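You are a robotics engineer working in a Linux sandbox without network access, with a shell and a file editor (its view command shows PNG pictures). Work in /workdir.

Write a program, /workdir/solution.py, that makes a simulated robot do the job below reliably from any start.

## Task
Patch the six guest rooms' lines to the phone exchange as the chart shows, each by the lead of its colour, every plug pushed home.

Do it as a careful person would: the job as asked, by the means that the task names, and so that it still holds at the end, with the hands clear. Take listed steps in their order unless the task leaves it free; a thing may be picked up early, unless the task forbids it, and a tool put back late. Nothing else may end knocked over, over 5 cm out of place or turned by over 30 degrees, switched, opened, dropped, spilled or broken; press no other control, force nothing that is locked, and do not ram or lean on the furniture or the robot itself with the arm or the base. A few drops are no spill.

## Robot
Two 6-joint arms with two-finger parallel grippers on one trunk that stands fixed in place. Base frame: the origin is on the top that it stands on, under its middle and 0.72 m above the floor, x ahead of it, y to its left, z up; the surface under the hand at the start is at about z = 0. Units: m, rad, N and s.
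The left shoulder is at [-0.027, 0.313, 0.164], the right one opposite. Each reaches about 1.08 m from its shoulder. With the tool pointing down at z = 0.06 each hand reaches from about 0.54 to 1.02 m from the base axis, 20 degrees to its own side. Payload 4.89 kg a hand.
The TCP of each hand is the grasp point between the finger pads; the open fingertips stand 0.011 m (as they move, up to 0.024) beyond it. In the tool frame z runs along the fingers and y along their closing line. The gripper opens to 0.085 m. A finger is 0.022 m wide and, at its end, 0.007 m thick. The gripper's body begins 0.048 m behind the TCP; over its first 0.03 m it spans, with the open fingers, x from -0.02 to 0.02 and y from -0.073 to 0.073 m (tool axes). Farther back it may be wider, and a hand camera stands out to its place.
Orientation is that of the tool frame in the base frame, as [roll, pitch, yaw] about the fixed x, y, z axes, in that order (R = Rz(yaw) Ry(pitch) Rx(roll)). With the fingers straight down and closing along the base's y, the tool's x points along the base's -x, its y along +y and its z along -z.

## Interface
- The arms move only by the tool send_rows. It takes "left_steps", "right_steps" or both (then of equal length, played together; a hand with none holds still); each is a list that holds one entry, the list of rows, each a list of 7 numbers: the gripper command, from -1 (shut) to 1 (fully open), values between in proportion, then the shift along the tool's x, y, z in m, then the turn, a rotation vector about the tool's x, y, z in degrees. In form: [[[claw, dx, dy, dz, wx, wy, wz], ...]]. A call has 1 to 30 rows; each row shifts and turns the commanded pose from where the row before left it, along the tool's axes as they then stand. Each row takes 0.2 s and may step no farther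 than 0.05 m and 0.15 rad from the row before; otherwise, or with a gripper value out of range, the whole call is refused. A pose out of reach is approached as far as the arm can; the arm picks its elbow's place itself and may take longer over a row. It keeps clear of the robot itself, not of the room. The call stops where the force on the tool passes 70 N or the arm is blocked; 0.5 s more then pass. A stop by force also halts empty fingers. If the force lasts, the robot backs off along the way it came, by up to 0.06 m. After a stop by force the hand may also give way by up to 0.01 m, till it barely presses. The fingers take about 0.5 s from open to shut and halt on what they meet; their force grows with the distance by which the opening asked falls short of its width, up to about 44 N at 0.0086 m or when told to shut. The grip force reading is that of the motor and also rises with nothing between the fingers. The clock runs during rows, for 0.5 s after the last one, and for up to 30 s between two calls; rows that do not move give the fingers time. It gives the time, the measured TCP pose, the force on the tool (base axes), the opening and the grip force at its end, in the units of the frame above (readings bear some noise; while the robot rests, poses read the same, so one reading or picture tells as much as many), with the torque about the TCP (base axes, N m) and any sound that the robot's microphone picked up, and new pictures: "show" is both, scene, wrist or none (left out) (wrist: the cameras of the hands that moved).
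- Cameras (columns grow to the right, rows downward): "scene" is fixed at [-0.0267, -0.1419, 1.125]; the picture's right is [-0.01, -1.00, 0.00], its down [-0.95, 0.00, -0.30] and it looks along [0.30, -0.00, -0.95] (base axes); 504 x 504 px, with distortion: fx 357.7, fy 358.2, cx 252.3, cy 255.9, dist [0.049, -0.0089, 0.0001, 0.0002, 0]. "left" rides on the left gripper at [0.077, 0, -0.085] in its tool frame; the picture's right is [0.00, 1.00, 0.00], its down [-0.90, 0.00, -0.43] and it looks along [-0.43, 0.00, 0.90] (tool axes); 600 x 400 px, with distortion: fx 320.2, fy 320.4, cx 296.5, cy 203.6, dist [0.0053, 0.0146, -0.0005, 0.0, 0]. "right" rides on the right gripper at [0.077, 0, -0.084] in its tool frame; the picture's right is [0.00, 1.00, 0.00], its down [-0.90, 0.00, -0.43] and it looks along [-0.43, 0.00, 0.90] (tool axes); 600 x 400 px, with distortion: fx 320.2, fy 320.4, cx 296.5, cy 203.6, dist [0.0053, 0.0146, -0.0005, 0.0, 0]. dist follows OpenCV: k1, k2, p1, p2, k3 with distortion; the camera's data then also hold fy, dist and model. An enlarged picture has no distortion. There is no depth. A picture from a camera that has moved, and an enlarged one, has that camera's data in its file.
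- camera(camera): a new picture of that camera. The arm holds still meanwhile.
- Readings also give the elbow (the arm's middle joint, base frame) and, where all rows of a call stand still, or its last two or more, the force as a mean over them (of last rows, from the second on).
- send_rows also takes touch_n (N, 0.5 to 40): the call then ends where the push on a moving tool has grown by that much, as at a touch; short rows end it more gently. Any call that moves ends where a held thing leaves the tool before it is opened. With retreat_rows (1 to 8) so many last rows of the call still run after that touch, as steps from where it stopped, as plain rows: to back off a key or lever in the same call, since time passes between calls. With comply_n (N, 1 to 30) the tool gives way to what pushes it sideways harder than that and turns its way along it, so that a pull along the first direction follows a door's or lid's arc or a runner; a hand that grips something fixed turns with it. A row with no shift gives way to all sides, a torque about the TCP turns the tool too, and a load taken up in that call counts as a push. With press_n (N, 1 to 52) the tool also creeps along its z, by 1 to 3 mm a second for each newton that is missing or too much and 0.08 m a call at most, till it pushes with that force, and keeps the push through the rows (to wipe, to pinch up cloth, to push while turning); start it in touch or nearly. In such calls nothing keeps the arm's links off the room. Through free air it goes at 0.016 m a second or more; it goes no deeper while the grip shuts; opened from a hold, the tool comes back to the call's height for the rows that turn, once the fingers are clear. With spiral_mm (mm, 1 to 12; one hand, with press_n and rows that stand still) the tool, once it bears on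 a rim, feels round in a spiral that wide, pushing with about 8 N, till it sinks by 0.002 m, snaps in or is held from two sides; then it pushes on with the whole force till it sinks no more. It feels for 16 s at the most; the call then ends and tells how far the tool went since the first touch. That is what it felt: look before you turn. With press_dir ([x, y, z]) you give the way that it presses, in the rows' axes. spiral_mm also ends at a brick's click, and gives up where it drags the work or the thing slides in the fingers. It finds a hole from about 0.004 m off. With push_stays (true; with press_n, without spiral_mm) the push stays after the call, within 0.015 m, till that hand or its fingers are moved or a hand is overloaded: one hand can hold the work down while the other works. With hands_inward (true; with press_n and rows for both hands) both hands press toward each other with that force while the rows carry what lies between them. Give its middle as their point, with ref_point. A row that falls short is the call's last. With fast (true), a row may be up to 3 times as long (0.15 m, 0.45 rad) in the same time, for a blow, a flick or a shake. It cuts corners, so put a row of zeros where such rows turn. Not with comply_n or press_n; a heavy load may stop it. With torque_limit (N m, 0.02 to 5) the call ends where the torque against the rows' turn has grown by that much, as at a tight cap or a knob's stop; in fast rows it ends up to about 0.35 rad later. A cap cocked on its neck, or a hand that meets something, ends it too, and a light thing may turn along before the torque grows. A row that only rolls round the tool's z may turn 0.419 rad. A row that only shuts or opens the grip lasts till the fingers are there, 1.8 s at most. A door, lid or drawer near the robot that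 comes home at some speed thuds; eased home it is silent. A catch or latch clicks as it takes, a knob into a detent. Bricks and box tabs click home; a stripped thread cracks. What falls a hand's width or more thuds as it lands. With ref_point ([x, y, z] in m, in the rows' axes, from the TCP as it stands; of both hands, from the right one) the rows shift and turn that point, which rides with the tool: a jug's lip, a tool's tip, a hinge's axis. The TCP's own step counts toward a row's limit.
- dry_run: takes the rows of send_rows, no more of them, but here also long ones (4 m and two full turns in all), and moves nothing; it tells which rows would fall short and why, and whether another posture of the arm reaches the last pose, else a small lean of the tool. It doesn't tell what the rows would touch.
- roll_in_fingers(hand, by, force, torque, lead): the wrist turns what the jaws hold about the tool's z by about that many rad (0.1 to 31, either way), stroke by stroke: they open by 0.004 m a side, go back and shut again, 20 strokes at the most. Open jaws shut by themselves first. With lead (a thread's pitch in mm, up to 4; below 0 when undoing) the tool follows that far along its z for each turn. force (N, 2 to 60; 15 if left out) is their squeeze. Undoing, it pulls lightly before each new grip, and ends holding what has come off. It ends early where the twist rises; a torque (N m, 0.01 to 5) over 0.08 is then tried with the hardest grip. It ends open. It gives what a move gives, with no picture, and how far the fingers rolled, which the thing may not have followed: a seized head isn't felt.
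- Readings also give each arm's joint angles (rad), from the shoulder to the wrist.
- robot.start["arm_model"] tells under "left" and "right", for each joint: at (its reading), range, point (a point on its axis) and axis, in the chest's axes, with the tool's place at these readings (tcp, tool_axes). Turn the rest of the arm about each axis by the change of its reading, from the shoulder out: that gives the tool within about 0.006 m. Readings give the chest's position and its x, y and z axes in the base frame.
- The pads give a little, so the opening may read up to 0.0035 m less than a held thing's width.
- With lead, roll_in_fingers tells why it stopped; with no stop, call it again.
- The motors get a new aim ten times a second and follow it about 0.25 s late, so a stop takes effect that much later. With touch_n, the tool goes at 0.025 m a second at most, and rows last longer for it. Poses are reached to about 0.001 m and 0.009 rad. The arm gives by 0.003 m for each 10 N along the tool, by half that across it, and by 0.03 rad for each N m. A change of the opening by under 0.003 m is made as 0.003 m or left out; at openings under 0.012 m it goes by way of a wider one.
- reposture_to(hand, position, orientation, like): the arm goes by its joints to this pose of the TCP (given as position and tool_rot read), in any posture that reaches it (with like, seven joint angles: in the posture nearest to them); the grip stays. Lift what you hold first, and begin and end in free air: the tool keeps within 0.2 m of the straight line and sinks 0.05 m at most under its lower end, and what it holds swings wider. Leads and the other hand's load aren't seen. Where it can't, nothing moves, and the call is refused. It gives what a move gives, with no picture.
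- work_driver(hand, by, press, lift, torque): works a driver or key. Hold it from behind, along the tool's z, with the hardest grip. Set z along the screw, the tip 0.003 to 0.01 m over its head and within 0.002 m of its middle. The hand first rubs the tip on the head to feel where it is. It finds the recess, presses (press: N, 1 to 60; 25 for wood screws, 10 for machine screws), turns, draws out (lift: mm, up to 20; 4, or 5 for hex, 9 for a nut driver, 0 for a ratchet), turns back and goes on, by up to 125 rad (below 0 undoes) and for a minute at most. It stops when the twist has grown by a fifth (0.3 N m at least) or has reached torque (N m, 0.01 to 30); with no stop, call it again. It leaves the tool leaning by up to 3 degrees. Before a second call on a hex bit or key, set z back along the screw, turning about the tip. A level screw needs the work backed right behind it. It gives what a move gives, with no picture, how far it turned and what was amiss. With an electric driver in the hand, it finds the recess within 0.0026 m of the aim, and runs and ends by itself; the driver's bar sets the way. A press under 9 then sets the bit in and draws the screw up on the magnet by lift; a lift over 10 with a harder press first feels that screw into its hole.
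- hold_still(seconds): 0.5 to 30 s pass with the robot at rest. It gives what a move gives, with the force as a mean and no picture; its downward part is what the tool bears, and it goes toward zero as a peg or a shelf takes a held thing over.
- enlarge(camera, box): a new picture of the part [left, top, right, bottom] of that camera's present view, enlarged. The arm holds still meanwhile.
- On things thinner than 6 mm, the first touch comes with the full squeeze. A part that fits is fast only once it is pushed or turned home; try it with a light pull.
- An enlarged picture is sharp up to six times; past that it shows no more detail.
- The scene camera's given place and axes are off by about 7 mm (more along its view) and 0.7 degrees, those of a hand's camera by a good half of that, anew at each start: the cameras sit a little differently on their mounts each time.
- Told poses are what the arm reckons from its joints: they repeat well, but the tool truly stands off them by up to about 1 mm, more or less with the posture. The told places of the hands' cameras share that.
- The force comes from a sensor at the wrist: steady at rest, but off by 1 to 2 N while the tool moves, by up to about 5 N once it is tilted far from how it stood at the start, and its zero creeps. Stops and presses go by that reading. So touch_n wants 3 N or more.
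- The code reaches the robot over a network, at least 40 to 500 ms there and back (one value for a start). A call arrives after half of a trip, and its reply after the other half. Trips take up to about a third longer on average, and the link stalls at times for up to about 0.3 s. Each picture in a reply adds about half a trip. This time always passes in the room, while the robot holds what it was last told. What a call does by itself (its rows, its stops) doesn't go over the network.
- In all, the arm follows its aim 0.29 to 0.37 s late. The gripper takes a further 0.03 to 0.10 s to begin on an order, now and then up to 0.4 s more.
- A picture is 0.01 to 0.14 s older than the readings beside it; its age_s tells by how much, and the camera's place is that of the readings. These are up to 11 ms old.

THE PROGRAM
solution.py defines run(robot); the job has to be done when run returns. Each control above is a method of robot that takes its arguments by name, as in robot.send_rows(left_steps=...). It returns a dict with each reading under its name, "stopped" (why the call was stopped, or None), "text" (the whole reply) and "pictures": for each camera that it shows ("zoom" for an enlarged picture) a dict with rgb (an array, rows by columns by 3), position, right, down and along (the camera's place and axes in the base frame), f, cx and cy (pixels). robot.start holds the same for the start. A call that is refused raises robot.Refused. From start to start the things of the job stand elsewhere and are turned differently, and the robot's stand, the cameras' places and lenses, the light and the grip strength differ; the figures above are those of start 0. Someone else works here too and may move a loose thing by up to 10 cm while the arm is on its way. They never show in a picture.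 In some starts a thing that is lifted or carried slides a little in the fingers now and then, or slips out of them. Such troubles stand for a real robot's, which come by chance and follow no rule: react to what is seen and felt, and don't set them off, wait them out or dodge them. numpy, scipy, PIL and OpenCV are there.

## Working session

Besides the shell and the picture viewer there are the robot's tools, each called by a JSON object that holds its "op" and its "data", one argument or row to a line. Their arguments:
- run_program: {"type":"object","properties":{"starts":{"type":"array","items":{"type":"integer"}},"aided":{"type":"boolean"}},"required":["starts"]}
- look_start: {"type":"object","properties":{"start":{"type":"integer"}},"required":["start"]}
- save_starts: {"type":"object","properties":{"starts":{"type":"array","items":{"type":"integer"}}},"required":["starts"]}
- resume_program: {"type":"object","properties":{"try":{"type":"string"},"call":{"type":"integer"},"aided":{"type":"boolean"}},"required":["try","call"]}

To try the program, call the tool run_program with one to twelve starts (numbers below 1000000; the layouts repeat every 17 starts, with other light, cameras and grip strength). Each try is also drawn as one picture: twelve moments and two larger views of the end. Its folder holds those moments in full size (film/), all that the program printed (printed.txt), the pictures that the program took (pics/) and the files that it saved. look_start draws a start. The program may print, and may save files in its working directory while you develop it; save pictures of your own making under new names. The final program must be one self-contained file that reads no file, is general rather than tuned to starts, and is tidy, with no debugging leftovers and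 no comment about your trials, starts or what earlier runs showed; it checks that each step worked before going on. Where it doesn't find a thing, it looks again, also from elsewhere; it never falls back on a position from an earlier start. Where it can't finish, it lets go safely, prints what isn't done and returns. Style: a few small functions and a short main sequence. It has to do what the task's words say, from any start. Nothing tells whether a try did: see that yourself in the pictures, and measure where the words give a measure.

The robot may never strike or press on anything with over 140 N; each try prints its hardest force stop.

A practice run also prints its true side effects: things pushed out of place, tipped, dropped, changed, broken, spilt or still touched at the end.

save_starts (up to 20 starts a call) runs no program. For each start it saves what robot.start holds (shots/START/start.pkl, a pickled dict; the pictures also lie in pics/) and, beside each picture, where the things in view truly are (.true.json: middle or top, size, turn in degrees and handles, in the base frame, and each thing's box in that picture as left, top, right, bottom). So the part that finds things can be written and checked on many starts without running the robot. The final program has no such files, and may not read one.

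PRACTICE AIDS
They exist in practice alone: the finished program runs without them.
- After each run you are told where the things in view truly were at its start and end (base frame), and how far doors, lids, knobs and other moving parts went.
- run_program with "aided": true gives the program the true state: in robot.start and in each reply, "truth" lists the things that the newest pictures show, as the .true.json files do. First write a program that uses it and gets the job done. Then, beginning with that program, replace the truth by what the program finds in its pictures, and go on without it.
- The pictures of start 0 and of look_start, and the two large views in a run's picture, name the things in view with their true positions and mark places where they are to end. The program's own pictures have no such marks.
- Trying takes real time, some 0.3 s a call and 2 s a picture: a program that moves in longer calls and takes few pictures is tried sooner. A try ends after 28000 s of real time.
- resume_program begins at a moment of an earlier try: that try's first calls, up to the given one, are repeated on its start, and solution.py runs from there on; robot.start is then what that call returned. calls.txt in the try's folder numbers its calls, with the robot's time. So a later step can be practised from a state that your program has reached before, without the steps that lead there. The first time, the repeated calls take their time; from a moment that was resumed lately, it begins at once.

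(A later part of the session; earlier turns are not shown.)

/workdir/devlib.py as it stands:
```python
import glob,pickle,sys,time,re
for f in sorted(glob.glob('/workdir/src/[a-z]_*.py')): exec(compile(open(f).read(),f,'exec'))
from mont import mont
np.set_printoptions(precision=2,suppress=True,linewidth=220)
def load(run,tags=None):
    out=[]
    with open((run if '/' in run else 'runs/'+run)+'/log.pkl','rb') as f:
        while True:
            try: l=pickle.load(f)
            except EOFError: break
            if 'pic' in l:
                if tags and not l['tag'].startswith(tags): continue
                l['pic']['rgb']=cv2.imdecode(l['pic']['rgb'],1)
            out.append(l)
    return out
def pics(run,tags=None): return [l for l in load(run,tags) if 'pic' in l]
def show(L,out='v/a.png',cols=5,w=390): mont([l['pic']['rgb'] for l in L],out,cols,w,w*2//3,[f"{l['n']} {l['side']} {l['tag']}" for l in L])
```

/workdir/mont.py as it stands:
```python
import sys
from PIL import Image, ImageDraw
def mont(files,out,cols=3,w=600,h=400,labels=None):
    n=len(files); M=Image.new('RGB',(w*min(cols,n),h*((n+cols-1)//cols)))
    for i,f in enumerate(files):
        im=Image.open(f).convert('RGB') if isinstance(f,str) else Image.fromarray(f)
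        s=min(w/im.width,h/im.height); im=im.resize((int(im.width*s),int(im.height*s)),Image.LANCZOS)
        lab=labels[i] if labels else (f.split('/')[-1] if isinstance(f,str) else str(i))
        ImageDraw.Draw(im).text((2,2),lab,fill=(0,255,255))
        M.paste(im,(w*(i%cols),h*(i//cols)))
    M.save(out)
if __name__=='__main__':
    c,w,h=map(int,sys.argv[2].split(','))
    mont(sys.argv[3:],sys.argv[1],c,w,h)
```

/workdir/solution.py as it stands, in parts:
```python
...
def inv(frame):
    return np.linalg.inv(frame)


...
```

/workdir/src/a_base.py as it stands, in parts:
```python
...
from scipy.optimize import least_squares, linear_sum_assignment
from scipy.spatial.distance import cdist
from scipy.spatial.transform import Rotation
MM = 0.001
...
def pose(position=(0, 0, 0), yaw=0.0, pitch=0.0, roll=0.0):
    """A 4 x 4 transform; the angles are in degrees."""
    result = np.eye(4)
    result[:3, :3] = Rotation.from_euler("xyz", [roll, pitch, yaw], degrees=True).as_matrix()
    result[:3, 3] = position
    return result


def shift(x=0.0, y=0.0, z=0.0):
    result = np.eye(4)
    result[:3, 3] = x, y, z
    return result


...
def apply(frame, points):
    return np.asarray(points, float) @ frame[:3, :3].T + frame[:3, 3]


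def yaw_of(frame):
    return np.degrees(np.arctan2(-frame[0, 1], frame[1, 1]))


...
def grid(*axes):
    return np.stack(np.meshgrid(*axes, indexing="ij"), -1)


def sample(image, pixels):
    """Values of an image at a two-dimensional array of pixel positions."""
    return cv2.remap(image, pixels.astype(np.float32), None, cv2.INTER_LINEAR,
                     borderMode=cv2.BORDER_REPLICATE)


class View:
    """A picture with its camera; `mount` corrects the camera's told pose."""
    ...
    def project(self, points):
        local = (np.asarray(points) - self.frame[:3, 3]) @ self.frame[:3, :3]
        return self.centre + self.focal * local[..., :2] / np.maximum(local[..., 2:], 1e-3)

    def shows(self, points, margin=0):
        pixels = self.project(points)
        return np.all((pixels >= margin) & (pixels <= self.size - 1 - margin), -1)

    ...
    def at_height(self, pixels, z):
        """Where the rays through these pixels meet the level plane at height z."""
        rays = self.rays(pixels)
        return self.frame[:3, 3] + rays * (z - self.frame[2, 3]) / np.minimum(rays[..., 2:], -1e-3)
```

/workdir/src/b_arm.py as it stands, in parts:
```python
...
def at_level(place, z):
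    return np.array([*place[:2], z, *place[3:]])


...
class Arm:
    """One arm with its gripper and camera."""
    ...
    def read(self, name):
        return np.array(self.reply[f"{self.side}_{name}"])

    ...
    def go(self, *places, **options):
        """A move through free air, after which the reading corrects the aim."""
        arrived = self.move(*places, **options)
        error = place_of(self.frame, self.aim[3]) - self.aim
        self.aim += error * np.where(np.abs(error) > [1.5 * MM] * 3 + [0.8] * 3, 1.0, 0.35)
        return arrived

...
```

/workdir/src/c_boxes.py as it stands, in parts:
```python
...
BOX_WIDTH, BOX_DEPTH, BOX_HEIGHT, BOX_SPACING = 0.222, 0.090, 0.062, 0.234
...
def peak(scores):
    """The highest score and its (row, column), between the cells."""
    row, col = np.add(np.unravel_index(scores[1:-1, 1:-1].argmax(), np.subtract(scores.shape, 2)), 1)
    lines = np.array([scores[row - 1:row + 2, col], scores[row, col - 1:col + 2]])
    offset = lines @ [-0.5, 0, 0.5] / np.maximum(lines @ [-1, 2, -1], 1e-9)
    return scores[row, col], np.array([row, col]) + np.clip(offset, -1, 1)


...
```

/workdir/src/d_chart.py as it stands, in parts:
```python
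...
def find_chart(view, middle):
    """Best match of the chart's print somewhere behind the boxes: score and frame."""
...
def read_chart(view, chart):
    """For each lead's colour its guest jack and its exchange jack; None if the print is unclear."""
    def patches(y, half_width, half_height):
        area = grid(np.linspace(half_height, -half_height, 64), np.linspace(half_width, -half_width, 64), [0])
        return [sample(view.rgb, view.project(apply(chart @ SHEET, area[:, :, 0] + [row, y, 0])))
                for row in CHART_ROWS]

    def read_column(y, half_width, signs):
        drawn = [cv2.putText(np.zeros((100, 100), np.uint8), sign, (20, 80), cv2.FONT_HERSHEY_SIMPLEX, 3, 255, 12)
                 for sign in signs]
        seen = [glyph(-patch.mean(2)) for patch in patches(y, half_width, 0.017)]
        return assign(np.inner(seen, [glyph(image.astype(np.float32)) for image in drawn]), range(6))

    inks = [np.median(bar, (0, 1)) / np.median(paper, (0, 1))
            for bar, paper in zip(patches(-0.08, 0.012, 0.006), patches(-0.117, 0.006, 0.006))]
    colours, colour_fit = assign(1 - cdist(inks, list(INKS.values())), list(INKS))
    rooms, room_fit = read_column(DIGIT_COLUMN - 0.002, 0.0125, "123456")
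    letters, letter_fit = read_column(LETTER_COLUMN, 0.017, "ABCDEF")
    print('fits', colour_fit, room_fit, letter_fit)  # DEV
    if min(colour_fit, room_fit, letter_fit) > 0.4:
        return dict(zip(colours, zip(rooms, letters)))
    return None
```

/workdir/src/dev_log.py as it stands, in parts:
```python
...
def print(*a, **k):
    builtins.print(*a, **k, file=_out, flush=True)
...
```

```bash
cd /workdir && python3 - <<'E'
s=open('src/d_chart.py').read()
s=s.replace('def read_column(y, half_width, signs):','def read_column(y, half_width, signs, font):')
s=s.replace('''        drawn = [cv2.putText(np.zeros((100, 100), np.uint8), sign, (20, 80), cv2.FONT_HERSHEY_SIMPLEX, 3, 255, 12)
                 for sign in signs]''','''        drawn = [cv2.putText(np.zeros((100, 100), np.uint8), sign, (20, 80), font, 3, 255, 10) for sign in signs]''')
s=s.replace('"123456")','"123456", cv2.FONT_HERSHEY_COMPLEX)').replace('"ABCDEF")','"ABCDEF", cv2.FONT_HERSHEY_DUPLEX)')
s=s.replace("print('fits', colour_fit, room_fit, letter_fit)","print('fits', np.round([colour_fit, room_fit, letter_fit], 2), end=' ')")
open('src/d_chart.py','w').write(s)
E
cat > t7.py <<'E'
from devlib import *
CAL=pickle.load(open('cal.pkl','rb')); CH={}
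for r in sorted({k[0] for k in CAL}):
    m,B=CAL[r,'left']; mid=B[0]@shift(y=-BOX_SPACING/2)
    for l in pics(r,('chart',))[:1]:
        v=View(l['pic'],m); t=time.time(); sc,F=find_chart(v,mid); CH[r]=F; c=read_chart(v,F)
        print(r[-3:],round(sc,2),(inv(mid)@F)[:2,3]*1e3,round(yaw_of(F),1),c and ' '.join(f'{k[0]}{a+1}{"ABCDEF"[b]}' for k,(a,b) in c.items()),round(time.time()-t,1))
pickle.dump(CH,open('chart.pkl','wb'))
E
python3 t7.py
```

```text
fits [0.81 0.66 0.84] 103 0.76 [199.02  74.99] 0.5 p6D w5F b4C g3E y2A r1B 2.8
fits [0.91 0.66 0.82] 105 0.71 [148.48 -74.99] 0.8 p6D w5F b4C g3E y2A r1B 2.8
fits [0.88 0.66 0.83] 108 0.76 [196.73  65.98] -1.3 p6D w5F b4C g3E y2A r1B 2.9
fits [0.79 0.68 0.82] 102 0.75 [169.06  23.98] 2.1 p6D w5F b4C g3E y2A r1B 3.0
fits [0.9  0.7  0.82] 106 0.76 [181.27 -47.59] 7.4 p6D w5F b4C g3E y2A r1B 3.0
fits [0.88 0.63 0.28] 107 0.57 [148.82 -89.99] -1.0 None 2.8
fits [0.77 0.7  0.82] 109 0.76 [192.93  33.  ] -1.0 p6D w5F b4C g3E y2A r1B 2.8
fits [0.81 0.7  0.83] 110 0.76 [197.52  95.87] -2.9 p6D w5F b4C g3E y2A r1B 2.8
fits [0.88 0.7  0.84] 113 0.75 [171.82 -56.41] -8.3 p6D w5F b4C g3E y2A r1B 2.7
fits [0.79 0.67 0.82] 114 0.77 [164.27  44.97] -2.1 p6D w5F b4C g3E y2A r1B 2.6
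fits [0.87 0.66 0.84] 116 0.7 [145.   3.] -0.1 p6D w5F b4C g3E y2A r1B 2.7
fits [0.88 0.68 0.81] 118 0.75 [ 174.83 -122.91] 2.3 p6D w5F b4C g3E y2A r1B 2.6
```

```bash
cd /workdir && python3 - <<'E'
import json,glob
for i in range(17):
    T={}
    for f in glob.glob(f'shots/{i}/pics/*.true.json'):
        d=json.load(open(f)); d=d if isinstance(d,list) else d.get('things',d)
        for t in d: T[t['name']]=t
    print(i,[(k[:18],[round(c,3) for c in t.get('centre',t.get('top'))[:2]],t.get('yaw')) for k,t in T.items() if 'plug' not in k and 'lead' not in k and 'cord' not in k])
E
cat > t9.py <<'E'
from devlib import *
CAL=pickle.load(open('cal.pkl','rb')); CH=pickle.load(open('chart.pkl','rb'))
r='runs/008_start107'; m,B=CAL[r,'left']; l=pics(r,('chart',))[0]; v=View(l['pic'],m)
G=grid(np.arange(.33,-.02,-.001),np.arange(.225,-.225,-.001),[0])[:,:,0]
mont([l['pic']['rgb'],sample(v.rgb,v.project(apply(CH[r]@SHEET,G))).astype(np.uint8)],'v/a.png',2,500,350)
E
python3 t9.py
```

```text
0 []
1 []
2 []
3 []
4 []
5 []
6 [('carton of cable cl', [0.575, -0.375], -90.0), ('patch chart', [0.596, 0.214], -92.0)]
7 []
8 []
9 []
10 []
11 []
12 []
13 []
14 []
15 []
16 []
```

View /workdir/v/a.png

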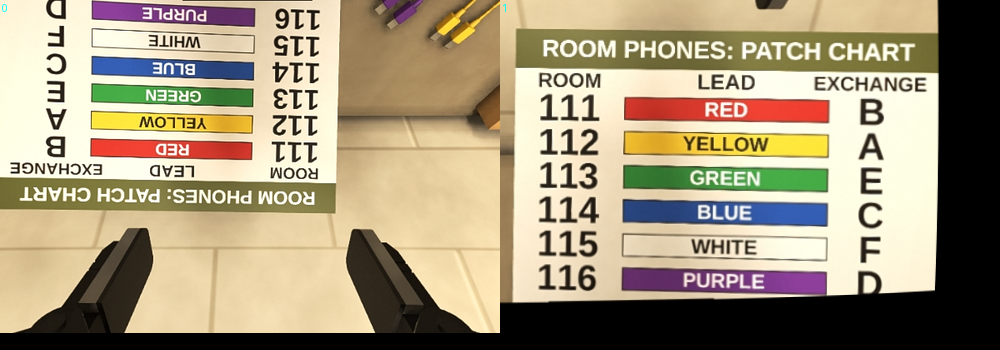

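```bash
cd /workdir && cat > t8.py <<'E'
from devlib import *
L=[]
for r in ['007_start108','008_start107','008_start118','008_start110']:
    P=pics(r,('survey',)); print(len(P))
    L+= [P[i] for i in (1,2,-3,-1)]
show(L,cols=4,w=480)
E
python3 t8.py
```

```text
8
8
8
8
```

View /workdir/v/a.png

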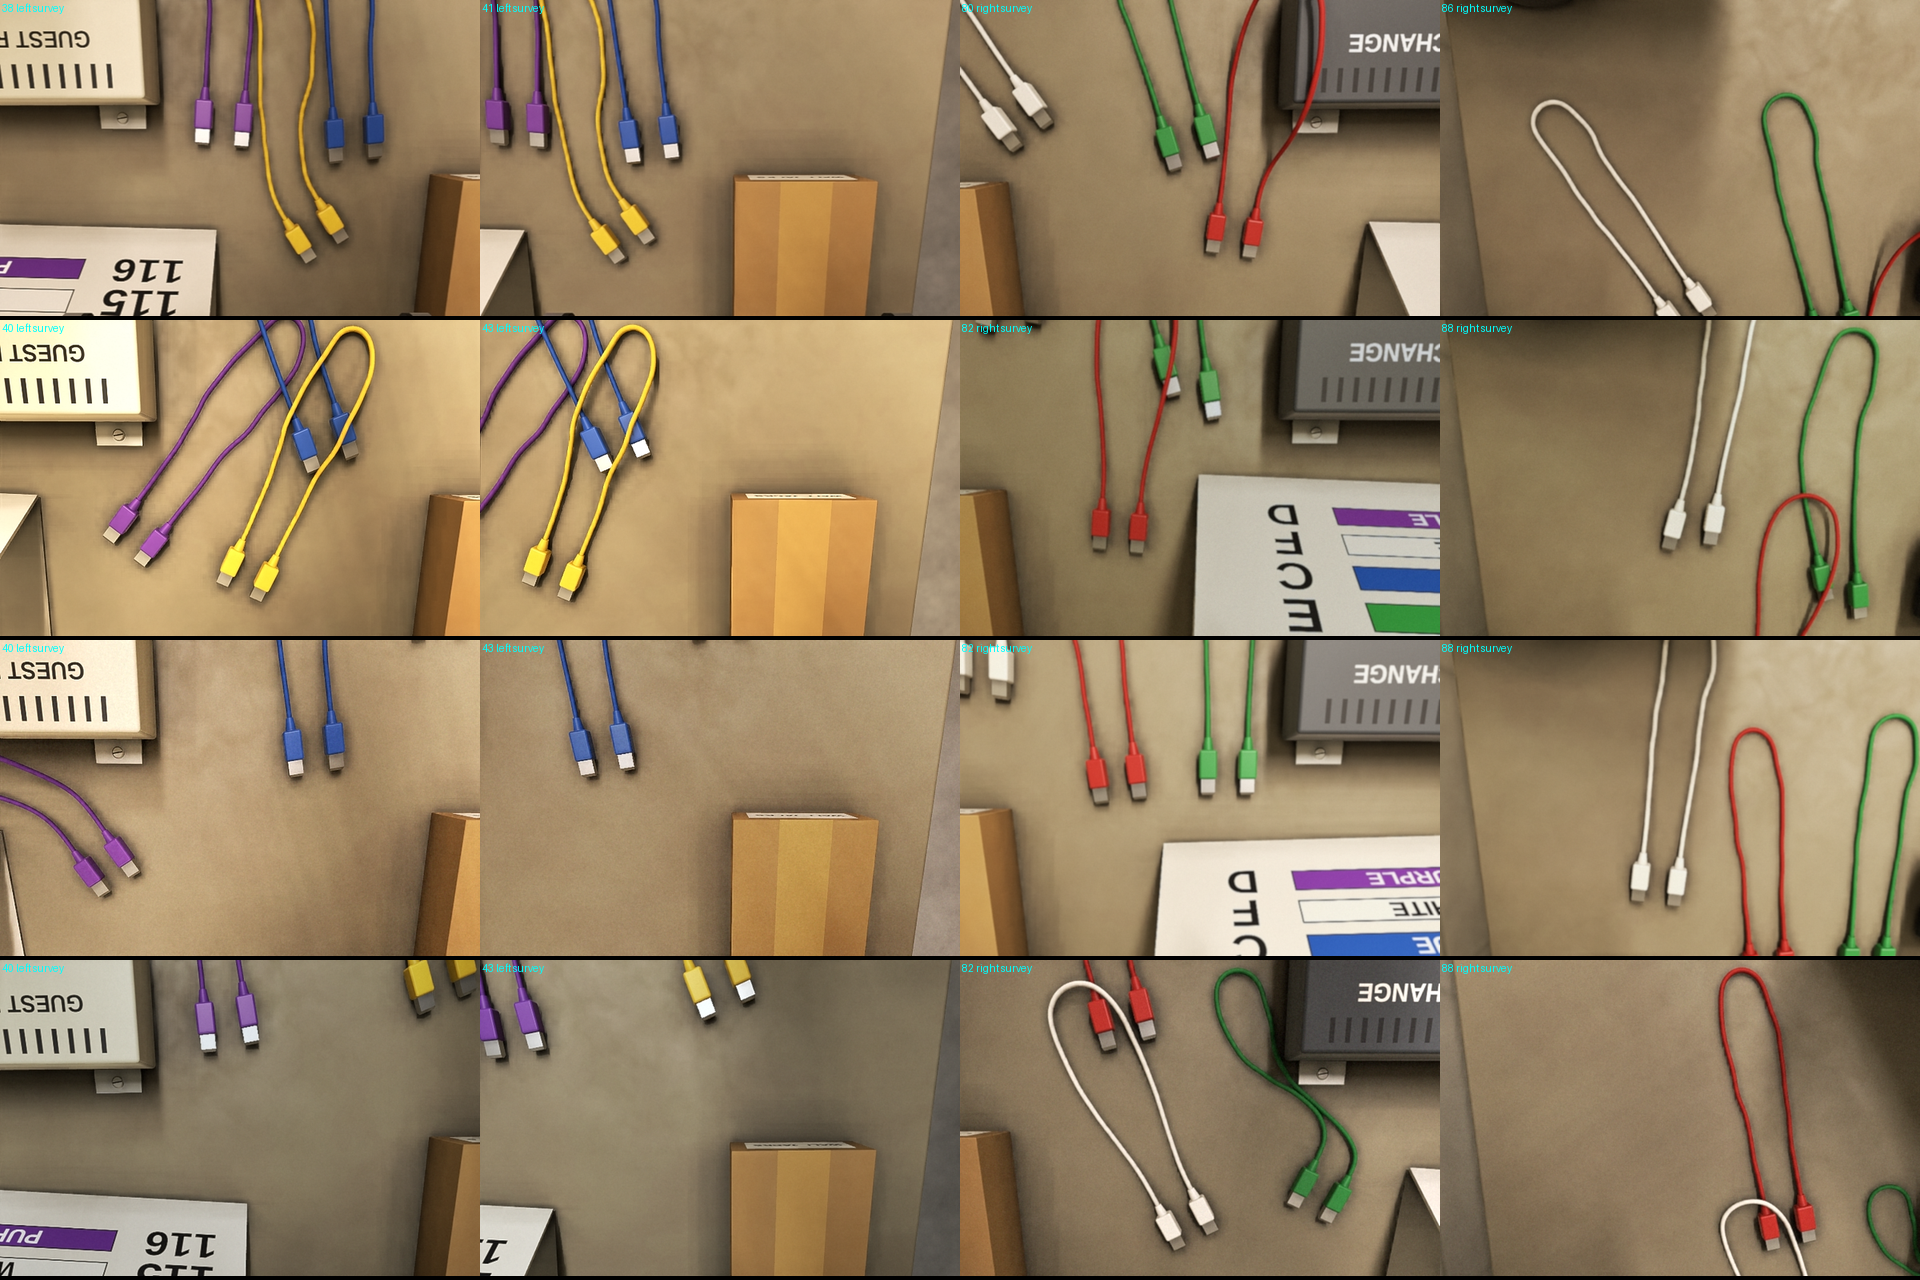

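```bash
cd /workdir && cat > t9.py <<'E'
from devlib import *
CAL=pickle.load(open('cal.pkl','rb'))
H=np.zeros((700,700,3)); N=np.zeros((700,700)); D={}
for r in sorted({k[0] for k in CAL}):
    for l in pics(r,('survey','close')):
        m,B=CAL[r,l['side']]; v=View(l['pic'],m)
        lg=np.log(cv2.GaussianBlur(v.rgb,(0,0),1)+10); ch=np.dstack([lg[...,0]-lg[...,1],lg[...,1]-lg[...,2]])
        tone=np.median(ch,(0,1)); ch=ch-tone; D.setdefault('table',[]).append([*tone,np.median(lg[...,2])])
        ij=np.clip((ch[::2,::2].reshape(-1,2)*200+350).astype(int),0,699)
        np.add.at(N,(699-ij[:,1],ij[:,0]),1); np.add.at(H,(699-ij[:,1],ij[:,0]),v.rgb[::2,::2].reshape(-1,3))
        for t in l['truth']:
            if 'plug' in t['name']:
                p=np.array(t['centre'])+[0,0,.007]
                if v.shows(p,10):
                    c,w=v.project(p).astype(int); D.setdefault([k for k in INKS if k in t['name']][0],[]).append([*ch[w,c],lg[w,c,2]-np.median(lg[max(w-50,0):w+50,max(c-50,0):c+50,2])])
for k,x in D.items(): print(k,len(x),*np.percentile(x,[3,50,97],axis=0).T)
im=H/np.maximum(N,1)[...,None]; im=im/np.maximum(im.max(2,keepdims=True),1)*np.clip(np.log(N+1)*45,0,255)[...,None]
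im[::100,::4]=128; im[::4,::100]=128; im[50::100,::8]=128; im[::8,50::100]=128
cv2.imwrite('v/a.png',im[...,::-1].astype(np.uint8))
E
python3 t9.py
```

```text
table 157 [0.04 0.13 0.18] [0.2  0.25 0.32] [4.18 4.54 4.87]
yellow 77 [-0.1   0.04  0.14] [0.42 0.98 1.07] [-0.54 -0.31  0.05]
blue 78 [-0.62 -0.56 -0.07] [-0.91 -0.85  0.3 ] [-0.16  0.49  0.66]
white 82 [-0.13 -0.09 -0.06] [-0.24 -0.18 -0.12] [0.01 0.8  0.94]
red 79 [0.66 1.06 1.16] [-0.16 -0.08 -0.04] [-0.71 -0.47  0.01]
green 70 [-0.93 -0.86 -0.55] [0.18 0.43 0.49] [-0.28 -0.03  0.13]
purple 4 [0.4  0.41 0.42] [-0.97 -0.95 -0.93] [0.41 0.46 0.56]
```

View /workdir/v/a.png

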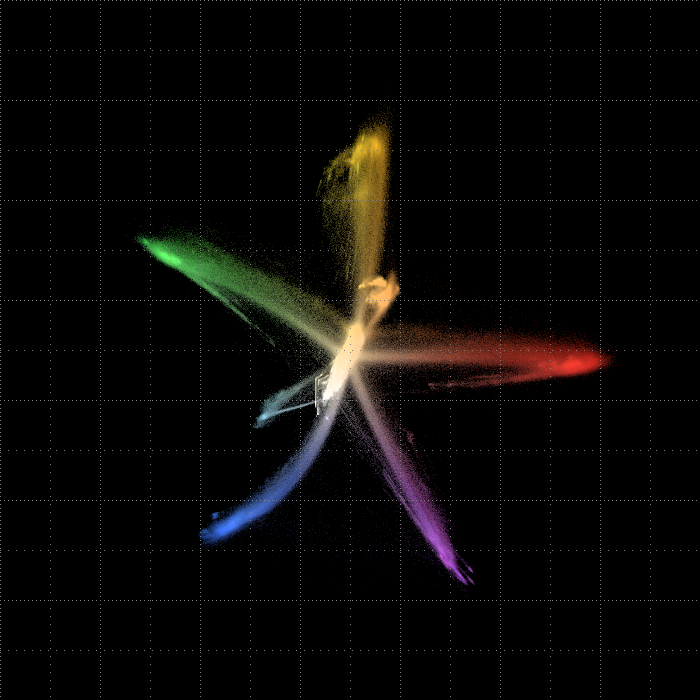

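```bash
cd /workdir && sed -i 's/^from scipy.spatial.distance import cdist/from scipy.spatial import ConvexHull\nfrom scipy.spatial.distance import cdist/' src/a_base.py && cat > src/e_leads.py <<'E'


# ---------------------------------------------------------------- seeing the leads

def block(xs, ys, zs):
    return grid(xs, ys, zs).reshape(-1, 3)


class Solid:
    """A convex obstacle."""

    def __init__(self, corners):
        self.planes = ConvexHull(corners).equations
        self.points = np.linspace(corners[:, None], corners[None], 12).reshape(-1, 3)

    def distance(self, points):
        return (points @ self.planes[:, :3].T + self.planes[:, 3]).max(-1)


def box_solid(box):
    return Solid(apply(box, block([0, BOX_DEPTH], [-BOX_SPACING / 2, BOX_SPACING / 2], [0, BOX_HEIGHT])))


def chart_solid(chart):
    sides = [-CHART_WIDTH / 2, CHART_WIDTH / 2]
    corners = [*apply(SHEET, block([0, CHART_LENGTH], sides, [0])), *block([0, CHART_DEPTH], sides, [0])]
    return Solid(apply(chart, corners))


def fill_hull(image, pixels, value):
    hull = cv2.convexHull(np.round(np.clip(pixels, -2e4, 2e4) * 16).astype(np.int32))
    return cv2.fillConvexPoly(image, hull, value, cv2.LINE_8, 4)


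def ring(x, radius):
    angles = np.radians(np.arange(0, 360, 30))
    return np.column_stack([np.full(12, x), radius * np.cos(angles), radius * np.sin(angles)])


# A plug's frame lies on its axis where the fingers hold it; x points to its nose.
NOSE_TIP, SHOULDER, PLUG_LEVEL = 27.5 * MM, 14.5 * MM, 7 * MM
BODY = np.vstack([block([-9.3, 14.5], [-7.5, 7.5], [-6, 6]), block([-8.3, 13.5], [-6.5, 6.5], [-7, 7])]) * MM
NOSE = block([14.5, 27.5], [-5.9, 5.9], [-4, 4]) * MM
BOOT = np.vstack([ring(-9, 4.2), ring(-20, 2.8)]) * MM
STUB = np.vstack([ring(-20, 1.8), ring(-28, 1.8)]) * MM

# Tints are log(red / green) and log(green / blue), less those of the table.
COLOURS = list(INKS)
WHITE, CARTON, BARE, HIDDEN = COLOURS.index("white"), 6, 7, 8
TINTS = [(0.8, -0.08), (0.02, 0.7), (-0.65, 0.28), (-0.45, -0.7), (0.33, -0.78), (-0.1, -0.2),
         (0.15, 0.31), (0, 0), (0.05, 0.12), (-0.42, -0.32)]


def tints(rgb):
    return -np.diff(np.log(rgb + 10), axis=-1)


class Sight:
    """A view in which each pixel is labelled as a lead's colour, carton, bare or hidden."""

    def __init__(self, view, table_tint, solids, level=0.0):
        self.view, self.level = view, level
        rgb = cv2.GaussianBlur(view.rgb, (0, 0), 0.8)
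        nearest = cdist((tints(rgb) - table_tint).reshape(-1, 2), TINTS).argmin(1)
        labels = np.minimum(nearest, BARE).reshape(rgb.shape[:2]).astype(np.uint8)
        for solid in solids:
            ahead = solid.points[apply(inv(view.frame), solid.points)[:, 2] > 0.02]
            if len(ahead):
                fill_hull(labels, view.project(ahead), HIDDEN)
        scale = view.focal[0] / (view.frame[2, 3] - level)
        labels[labels == WHITE] = BARE
        labels[(labels == BARE) & (self.whiteness(rgb, labels == BARE, scale) > 0.2)] = WHITE
        cartons = cv2.morphologyEx(np.uint8(labels == CARTON), cv2.MORPH_OPEN, np.ones((int(0.015 * scale),) * 2))
        labels[labels == CARTON] = BARE
        for outline in cv2.findContours(cartons, cv2.RETR_EXTERNAL, cv2.CHAIN_APPROX_SIMPLE)[0]:
            labels[(fill_hull(0 * cartons, outline[:, 0], 1) > 0) & (labels >= WHITE)] = CARTON
        self.labels = labels

    @staticmethod
    def whiteness(rgb, plain, scale):
        """How much brighter and less tan each pixel is than the plain pixels around it."""
        value = np.log(rgb + 10) @ np.float32([-0.6, 0, 1])
        step = max(1, int(2.5 * MM * scale))
        nearest = ndimage.distance_transform_edt(~plain[::step, ::step], return_indices=True)[1]
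        around = ndimage.median_filter(value[::step, ::step][tuple(nearest)], 25, mode="nearest")
        return value - cv2.resize(around, value.shape[::-1])

    def label_at(self, points):
        pixels = np.clip(np.round(self.view.project(points)), 0, self.view.size - 1).astype(int)
        return self.labels[pixels[..., 1], pixels[..., 0]]

    def fit_plug(self, colour, spot):
        """The plug outline that best covers the colour near a spot: score and frame."""
        cell, half, room = 0.6 * MM, 62, 20
        steps = np.arange(-half - room, half + room + 1) * cell
        area = spot + grid(steps, steps, [0])[:, :, 0]
        labels = np.where(self.view.shows(area), self.label_at(area), HIDDEN)
        evidence = np.float32(np.where(labels == colour, 1, np.where(labels <= WHITE, 0, -1)))
        evidence[labels == HIDDEN] = -0.3

        def match(yaw):
            frame = pose(spot, yaw)
            body, boot, stub, nose = [
                fill_hull(np.zeros((2 * half + 1,) * 2, np.uint8), half + (self.view.at_height(
                    self.view.project(apply(frame, part)), spot[2]) - spot)[:, 1::-1] / cell, 1)
                for part in (BODY, BOOT, STUB, NOSE)]
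            inside = body | boot | stub
            halo = (cv2.dilate(body | boot, np.ones((11, 11))) > inside) * np.where(nose, 0.3, 1)
            template = np.float32(inside / inside.sum() - halo / halo.sum()) / 2
            score, at = peak(cv2.matchTemplate(evidence, template, cv2.TM_CCORR))
            return score, yaw, shift(*(at - room) * cell) @ frame

        best = max(map(match, np.arange(0, 360, 15)), key=lambda item: item[0])
        best = max(map(match, best[1] + np.arange(-10, 11, 2)), key=lambda item: item[0])
        return best[0], best[2]

    def plugs(self, colour):
        """The frames of the plugs of a colour that lie in view, the clearest first."""
        scale = self.view.focal[0] / (self.view.frame[2, 3] - self.level)
        blobs, count = ndimage.label(cv2.GaussianBlur(np.float32(self.labels == colour), (0, 0), 4 * MM * scale) > 0.6)
        found = []
        for row, column in ndimage.center_of_mass(blobs > 0, blobs, range(1, count + 1)):
            score, frame = self.fit_plug(colour, self.view.at_height((column, row), self.level + PLUG_LEVEL))
            if score > 0.3 and self.view.shows(apply(frame, [*BODY, *BOOT])).all():
                found.append((score, frame))
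        return sorted(found, key=lambda item: -item[0])
E
cat >> devlib.py <<'E'
PAL=np.array([(255,0,0),(255,220,0),(0,200,0),(0,80,255),(170,0,220),(255,255,255),(160,90,20),(70,70,70),(0,0,0)],np.uint8)
def draw_plug(im,v,F,col=(0,255,255)):
    for part in (BODY,NOSE,BOOT):
        cv2.polylines(im,[cv2.convexHull(np.round(v.project(apply(F,part))*16).astype(np.int32))],True,col,1,cv2.LINE_AA,4)
E
cat > t10.py <<'E'
from devlib import *
CAL=pickle.load(open('cal.pkl','rb')); CH=pickle.load(open('chart.pkl','rb')); E={}; bad=[]; lab=[]; TT=[]
for r in sorted({k[0] for k in CAL}):
    A=pics(r,('survey','close')); T={}
    for l in A:
        for t in l['truth']:
            if 'plug' in t['name']: T[t['name']]=t
    for side in ('left','right'):
      P=[l for l in A if l['side']==side]; m,B=CAL[r,side]
      tt=np.array([np.median(tints(l['pic']['rgb'][::4,::4].astype(float)),(0,1)) for l in P]); tint=np.median(tt,0); TT.append(tt.std(0))
      sol=[box_solid(b) for b in B]+[chart_solid(CH[r])]
      for l in P:
        v=View(l['pic'],m); t0=time.time(); S=Sight(v,tint,sol); im=v.rgb.astype(np.uint8); flag=''
        for c,name in enumerate(COLOURS):
            found=S.plugs(c); tr=[pose(t['centre'],t['yaw']+90)@shift(-.004) for t in T.values() if name in t['name']]
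            for sc,F in found:
                d=[inv(G)@F for G in tr]; d=[x for x in d if np.linalg.norm(x[:3,3])<.01]
                draw_plug(im,v,F); cv2.putText(im,f'{sc:.2f}',tuple(v.project(F[:3,3]).astype(int)+15),0,.6,(0,255,255),2)
                if d:
                    E.setdefault((l['tag'],name),[]).append([*d[0][:2,3]*1e3,yaw_of(d[0]),sc])
                    if sc<.6 or abs(yaw_of(d[0]))>8: flag+=f' weak {name}'
                elif len(tr)==2:
                    E.setdefault(('false',name),[]).append([0,0,0,sc])
                    if sc>.5: flag+=f' false {name}'
            for G in tr:
                if v.shows(apply(G,[*BODY,*BOOT]),5).all() and not any(np.linalg.norm(F[:3,3]-G[:3,3])<.01 for _,F in found): flag+=f' miss {name}'
        if flag: bad+=[im,PAL[S.labels]]; lab+=[r[-3:]+flag,'']
print(time.time()-t0,np.mean(TT,0))
for k,x in sorted(E.items()): x=np.array(x); print(k,len(x),np.median(x,0),x.std(0),x[:,3].min().round(2),x[:,3].max().round(2))
print(len(bad)//2,lab[::2])
mont(bad[:24],'v/a.png',4,420,280,lab)
E
python3 t10.py
```

```text
0.3455193042755127 [0.01 0.01]
('close', 'blue') 13 [-0.09  0.24  0.    0.91] [0.37 0.49 0.46 0.05] 0.76 0.94
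('close', 'green') 12 [-0.28  0.13  0.    0.92] [0.56 0.34 0.72 0.04] 0.79 0.94
('close', 'purple') 2 [ 0.77  0.27 -1.    0.88] [0.06 0.04 1.   0.03] 0.85 0.91
('close', 'red') 12 [-0.27 -0.1  -0.5   0.92] [0.48 0.39 0.64 0.04] 0.8 0.94
('close', 'white') 12 [ 0.19  0.43 -0.    0.91] [0.64 0.4  0.64 0.03] 0.85 0.93
('close', 'yellow') 12 [-0.53  0.31  1.    0.91] [0.68 0.46 0.62 0.01] 0.87 0.92
('survey', 'blue') 25 [-0.49  0.03 -1.    0.85] [0.93 0.75 1.53 0.07] 0.63 0.93
('survey', 'green') 24 [-0.45 -0.27  1.    0.89] [0.73 0.77 1.19 0.07] 0.67 0.92
('survey', 'purple') 4 [-0.55  0.72 -1.    0.9 ] [1.01 0.08 1.09 0.01] 0.89 0.92
('survey', 'red') 26 [-0.64 -0.63 -0.    0.89] [0.66 0.66 1.28 0.06] 0.74 0.93
('survey', 'white') 27 [ 0.28 -0.18 -1.    0.9 ] [ 1.22  0.78 34.14  0.05] 0.73 0.94
('survey', 'yellow') 25 [-0.87  0.2   1.    0.88] [0.83 0.54 1.42 0.09] 0.41 0.91
2 ['116 weak yellow', '118 weak white']
```

View /workdir/v/a.png

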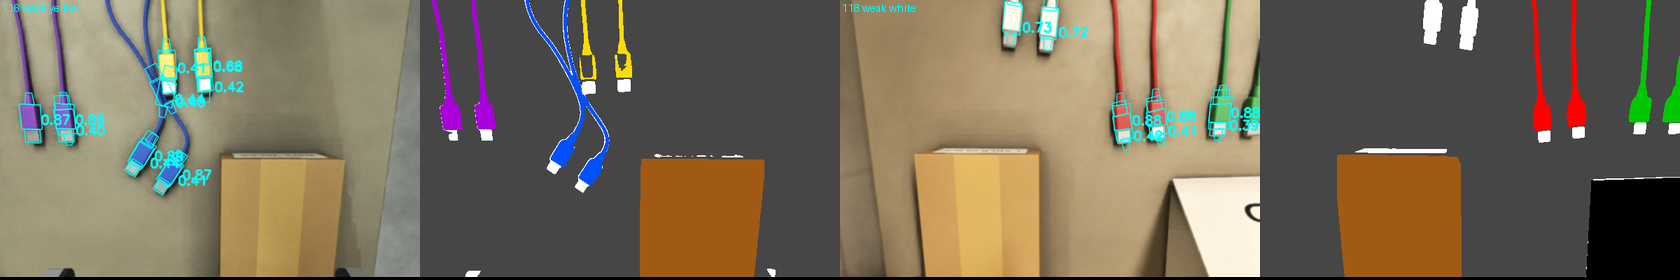

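```bash
cd /workdir && python3 - <<'E'
import pickle
from mont import mont
L=[]
for r in ('003','005','006'):
    A=pickle.load(open(f'runs/{r}_start0/log.pkl','rb')); print([a['name'] for a in A])
    L+=[a for a in A if a['name'].startswith(('held','front'))]
mont([a['pic']['rgb'] for a in L[:6]],'v/b.png',3,500,400,[a['name'] for a in L])
s=pickle.load(open('shots/0/start.pkl','rb')); print(s['arm_model']); print([k for k in s])
E
```

```text
['cal0', 'cal1', 'cal2', 'cal3', 'cal4', 'cal5', 'cal6', 'cal7', 'cal8', 'cal9', 'cal10', 'fing0.085', 'fing0.06', 'fing0.03', 'fing0.015', 'fing0.0', 'fing0.03', 'pre', 'held', 'held2', 's', 's', 's', 's', 'front']
['rolled', 'front', 'in', 'rolled', 'front', 'in']
['front', 'front', 'front', 'front', 'front', 'front', 'front', 'front', 'front', 'front', 'front', 'front', 'front', 'front', 'front', 'front', 'front', 'front', 'front', 'front']
{'left': {'at': [0.68504, 0.34366, 0.0, 1.22679, 1.56923, 1.57097, 0.68469], 'range': [[-2.96706, 2.96706], [-1.65806, 1.95477], [0.0, 0.0], [0.03491, 2.86234], [-1.15192, 4.76475], [-2.96706, 2.96706], [-3.05433, 3.05433]], 'point': [[0.06, 0.42, 0.0], [-0.0273, 0.3131, 0.0], [-0.0273, 0.3131, 0.0], [0.1665, 0.324, 0.4002], [0.47, 0.076, 0.4004], [0.3897, -0.0224, 0.4004], [0.4671, -0.0855, 0.3003]], 'axis': [[0.0, 0.0, -1.0], [0.6327, 0.7744, 0.0], [0.0, 0.0, 0.0], [0.6327, 0.7744, 0.0], [-0.6327, -0.7744, 0.0], [0.7744, -0.6327, -0.0011], [0.0007, -0.0008, 1.0]], 'slides': [False, False, False, False, False, False, False], 'tcp': [0.4669, -0.0854, 0.1582], 'tool_axes': [[-1.0, 0.0003, 0.0007], [0.0003, 1.0, 0.0008], [-0.0007, 0.0008, -1.0]]}, 'right': {'at': [-0.7395, -0.51348, 0.0, 1.89124, 1.37794, 1.57045, -0.7395], 'range': [[-2.96706, 2.96706], [-1.65806, 1.95477], [0.0, 0.0], [0.03491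, 2.86234], [-1.15192, 4.76475], [-2.96706, 2.96706], [-3.05433, 3.05433]], 'point': [[0.06, -0.42, 0.0], [0.153, -0.3181, 0.0], [0.153, -0.3181, 0.0], [-0.0895, -0.2741, 0.3702], [0.1947, -0.5334, 0.4454], [0.2803, -0.4396, 0.4454], [0.3542, -0.507, 0.3454]], 'axis': [[0.0, 0.0, 1.0], [0.674, 0.7388, 0.0], [0.0, 0.0, 0.0], [0.674, 0.7388, 0.0], [-0.674, -0.7388, 0.0], [-0.7388, 0.674, -0.0001], [0.0004, 0.0002, -1.0]], 'slides': [False, False, False, False, False, False, False], 'tcp': [0.3543, -0.507, 0.2034], 'tool_axes': [[-1.0, 0.0001, -0.0004], [0.0001, 1.0, 0.0002], [0.0004, 0.0002, -1.0]]}}
['stopped', 'text', 'time', 'left_position', 'left_tool_rot', 'left_ft_force', 'left_wrist_torque', 'left_finger_gap', 'left_gripper_force', 'left_joint angles', 'left_elbow', 'right_position', 'right_tool_rot', 'right_ft_force', 'right_wrist_torque', 'right_finger_gap', 'right_gripper_force', 'right_joint angles', 'right_elbow', 'chest position', 'chest axes', 'pictures', 'arm_model']
```

View /workdir/v/b.png

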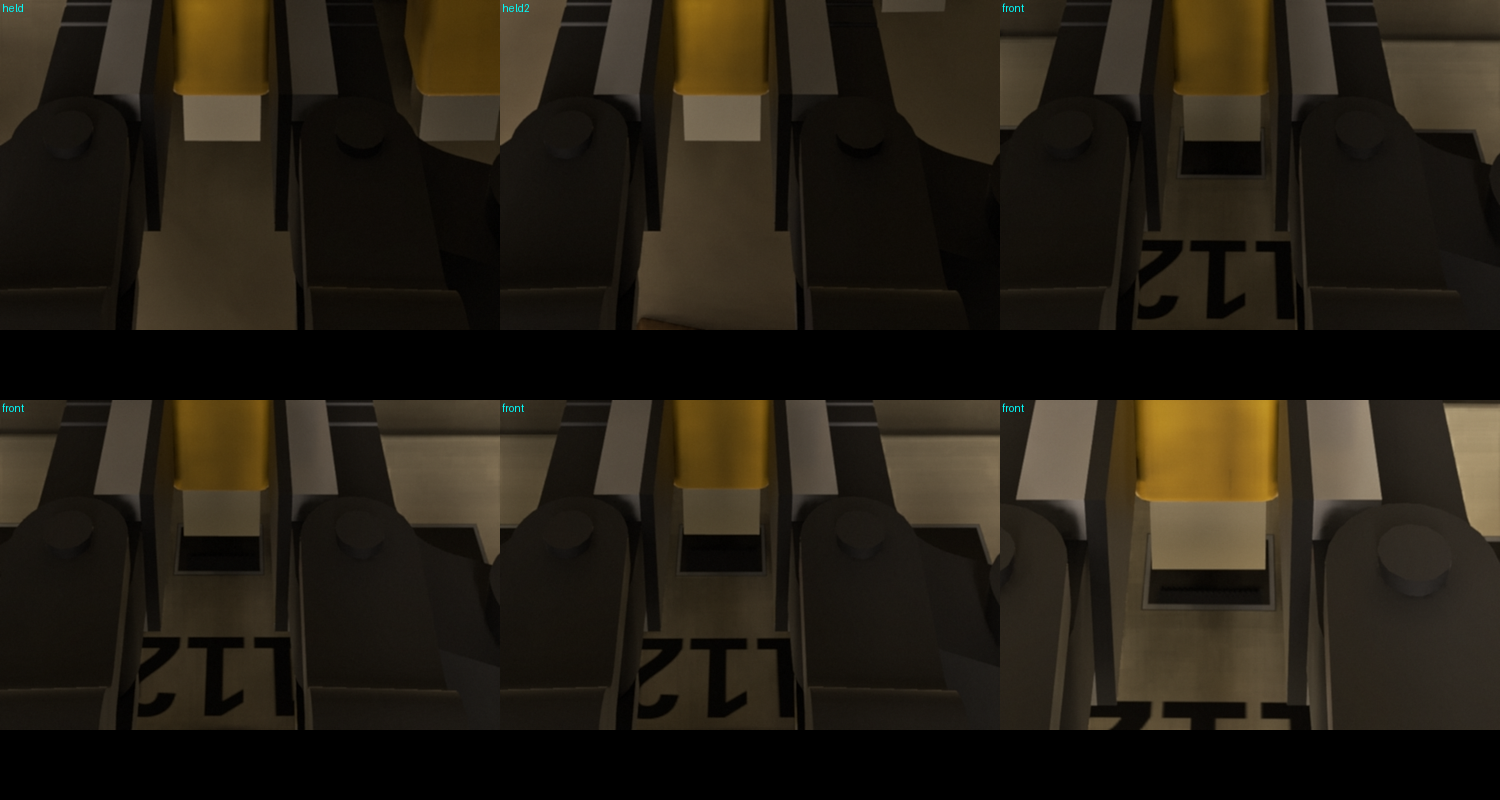

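```bash
cd /workdir && cat > src/reach.py <<'E'
def run(robot):
    L, R = arms = [Arm(robot, s) for s in ('left', 'right')]
    def why(a,*pl):
        rows = a.rows(pl, step=0.5, turn=45)
        t=robot.dry_run(**{f"{a.side}_steps": [rows]})['text']
        return 'ok' if 'would fall short' not in t else f'[{len(rows)}] '+t[:330].replace('\n',' ')
    def park(a,p=(0.36,0.36,0.5)): print('park',a.side,p,a.go(at_level(a.aim, max(a.aim[2], 0.33)), (p[0], a.sign*p[1], p[2], 0, 0, 0)),np.degrees(a.read('joint angles')).round())
    for a in sorted(arms, key=lambda a: a.sign*a.aim[1]): a.gap=0.03; park(a)
    for a in arms:
      a.go((0.38,a.sign*0.42,0.2,0,0,0))
      for z in (0.007,0.03,0.085,0.15,0.27):
        for yaw,pitch in ((0,0),(90,0),(-90,0),(0,-15),(0,15),(0,30),(0,45)) if a is L else ((0,0),):
            lo,hi=0.05,0.4; last=''
            for k in range(6):
                r=(lo+hi)/2; w=why(a,(0.4,a.sign*0.42,z+.002,yaw,pitch,0),(0.06+r,a.sign*0.42,z+.002+pitch*.0002*(pitch>0),yaw,pitch,0))
                if w=='ok': hi=r
                else: lo=r; last=w
            print(a.side,z,yaw,pitch,round(hi,3),last)
      park(a)
    for p in ((0.36,0.36,0.5),(0.35,0.25,0.6),(0.27,0.15,0.6),(0.18,0.11,0.6)):
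        park(L,p); R.go((0.25,-0.15,0.15,0,0,0))
        for face in (0.205,0.305):
            for y in (0.357,0.321,0.285,0.249,0.177,0.05,0.0,-0.05):
                print(p,face,y,[why(R,(face-.05,y,0.085,yaw,0,0),(face-.032,y,0.03,yaw,0,0))[:150] for yaw in (0,180)])
        park(R)
E
cat src/a_base.py src/b_arm.py src/dev_log.py src/reach.py > solution.py
```

```text
(no output)
```

{"op": "run_program", "data": {
  "starts": [11],
  "aided": true
}}

```text
start 11: the program ran to its end; ended at 66 s after 388 calls; force stops 0; side effects: none; picture: runs/009_start11/film.png
truly, at the start (base frame, m): red patch lead middle [0.253, -0.238, 0.003]; red phone plug middle [0.374, -0.211, 0.007], turned -81.0 degrees; red phone plug middle [0.38, -0.244, 0.007], turned -81.0 degrees; yellow patch lead middle [0.281, 0.539, 0.003]; yellow phone plug middle [0.403, 0.569, 0.007], turned -84.0 degrees; yellow phone plug middle [0.407, 0.535, 0.007], turned -84.0 degrees; green patch lead middle [0.042, -0.121, 0.003]; green phone plug middle [0.167, -0.107, 0.007], turned -91.0 degrees; green phone plug middle [0.166, -0.141, 0.007], turned -91.0 degrees; blue patch lead middle [0.311, 0.488, 0.004]; blue phone plug middle [0.438, 0.5, 0.007], turned -88.0 degrees; blue phone plug middle [0.433, 0.466, 0.007], turned -90.0 degrees; white patch lead middle [0.16, -0.286, 0.003]; white phone plug middle [0.284, -0.264, 0.007], turned -87.0 degrees; white phone plug middle [0.285, -0.298, 0.007], turned -87.0 degrees; purple patch lead middle [0.287, 0.425, 0.003]
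truly, at the end (base frame, m): red patch lead middle [0.253, -0.238, 0.003]; red phone plug middle [0.374, -0.211, 0.007], turned -81.0 degrees; red phone plug middle [0.38, -0.244, 0.007], turned -81.0 degrees; yellow patch lead middle [0.281, 0.539, 0.003]; yellow phone plug middle [0.403, 0.569, 0.007], turned -84.0 degrees; yellow phone plug middle [0.407, 0.535, 0.007], turned -84.0 degrees; green patch lead middle [0.042, -0.121, 0.003]; green phone plug middle [0.167, -0.107, 0.007], turned -91.0 degrees; green phone plug middle [0.166, -0.141, 0.007], turned -91.0 degrees; blue patch lead middle [0.311, 0.488, 0.004]; blue phone plug middle [0.438, 0.5, 0.007], turned -88.0 degrees; blue phone plug middle [0.433, 0.466, 0.007], turned -90.0 degrees; white patch lead middle [0.16, -0.286, 0.003]; white phone plug middle [0.284, -0.264, 0.007], turned -87.0 degrees; white phone plug middle [0.285, -0.298, 0.007], turned -87.0 degrees; purple patch lead middle [0.287, 0.425, 0.003]
```

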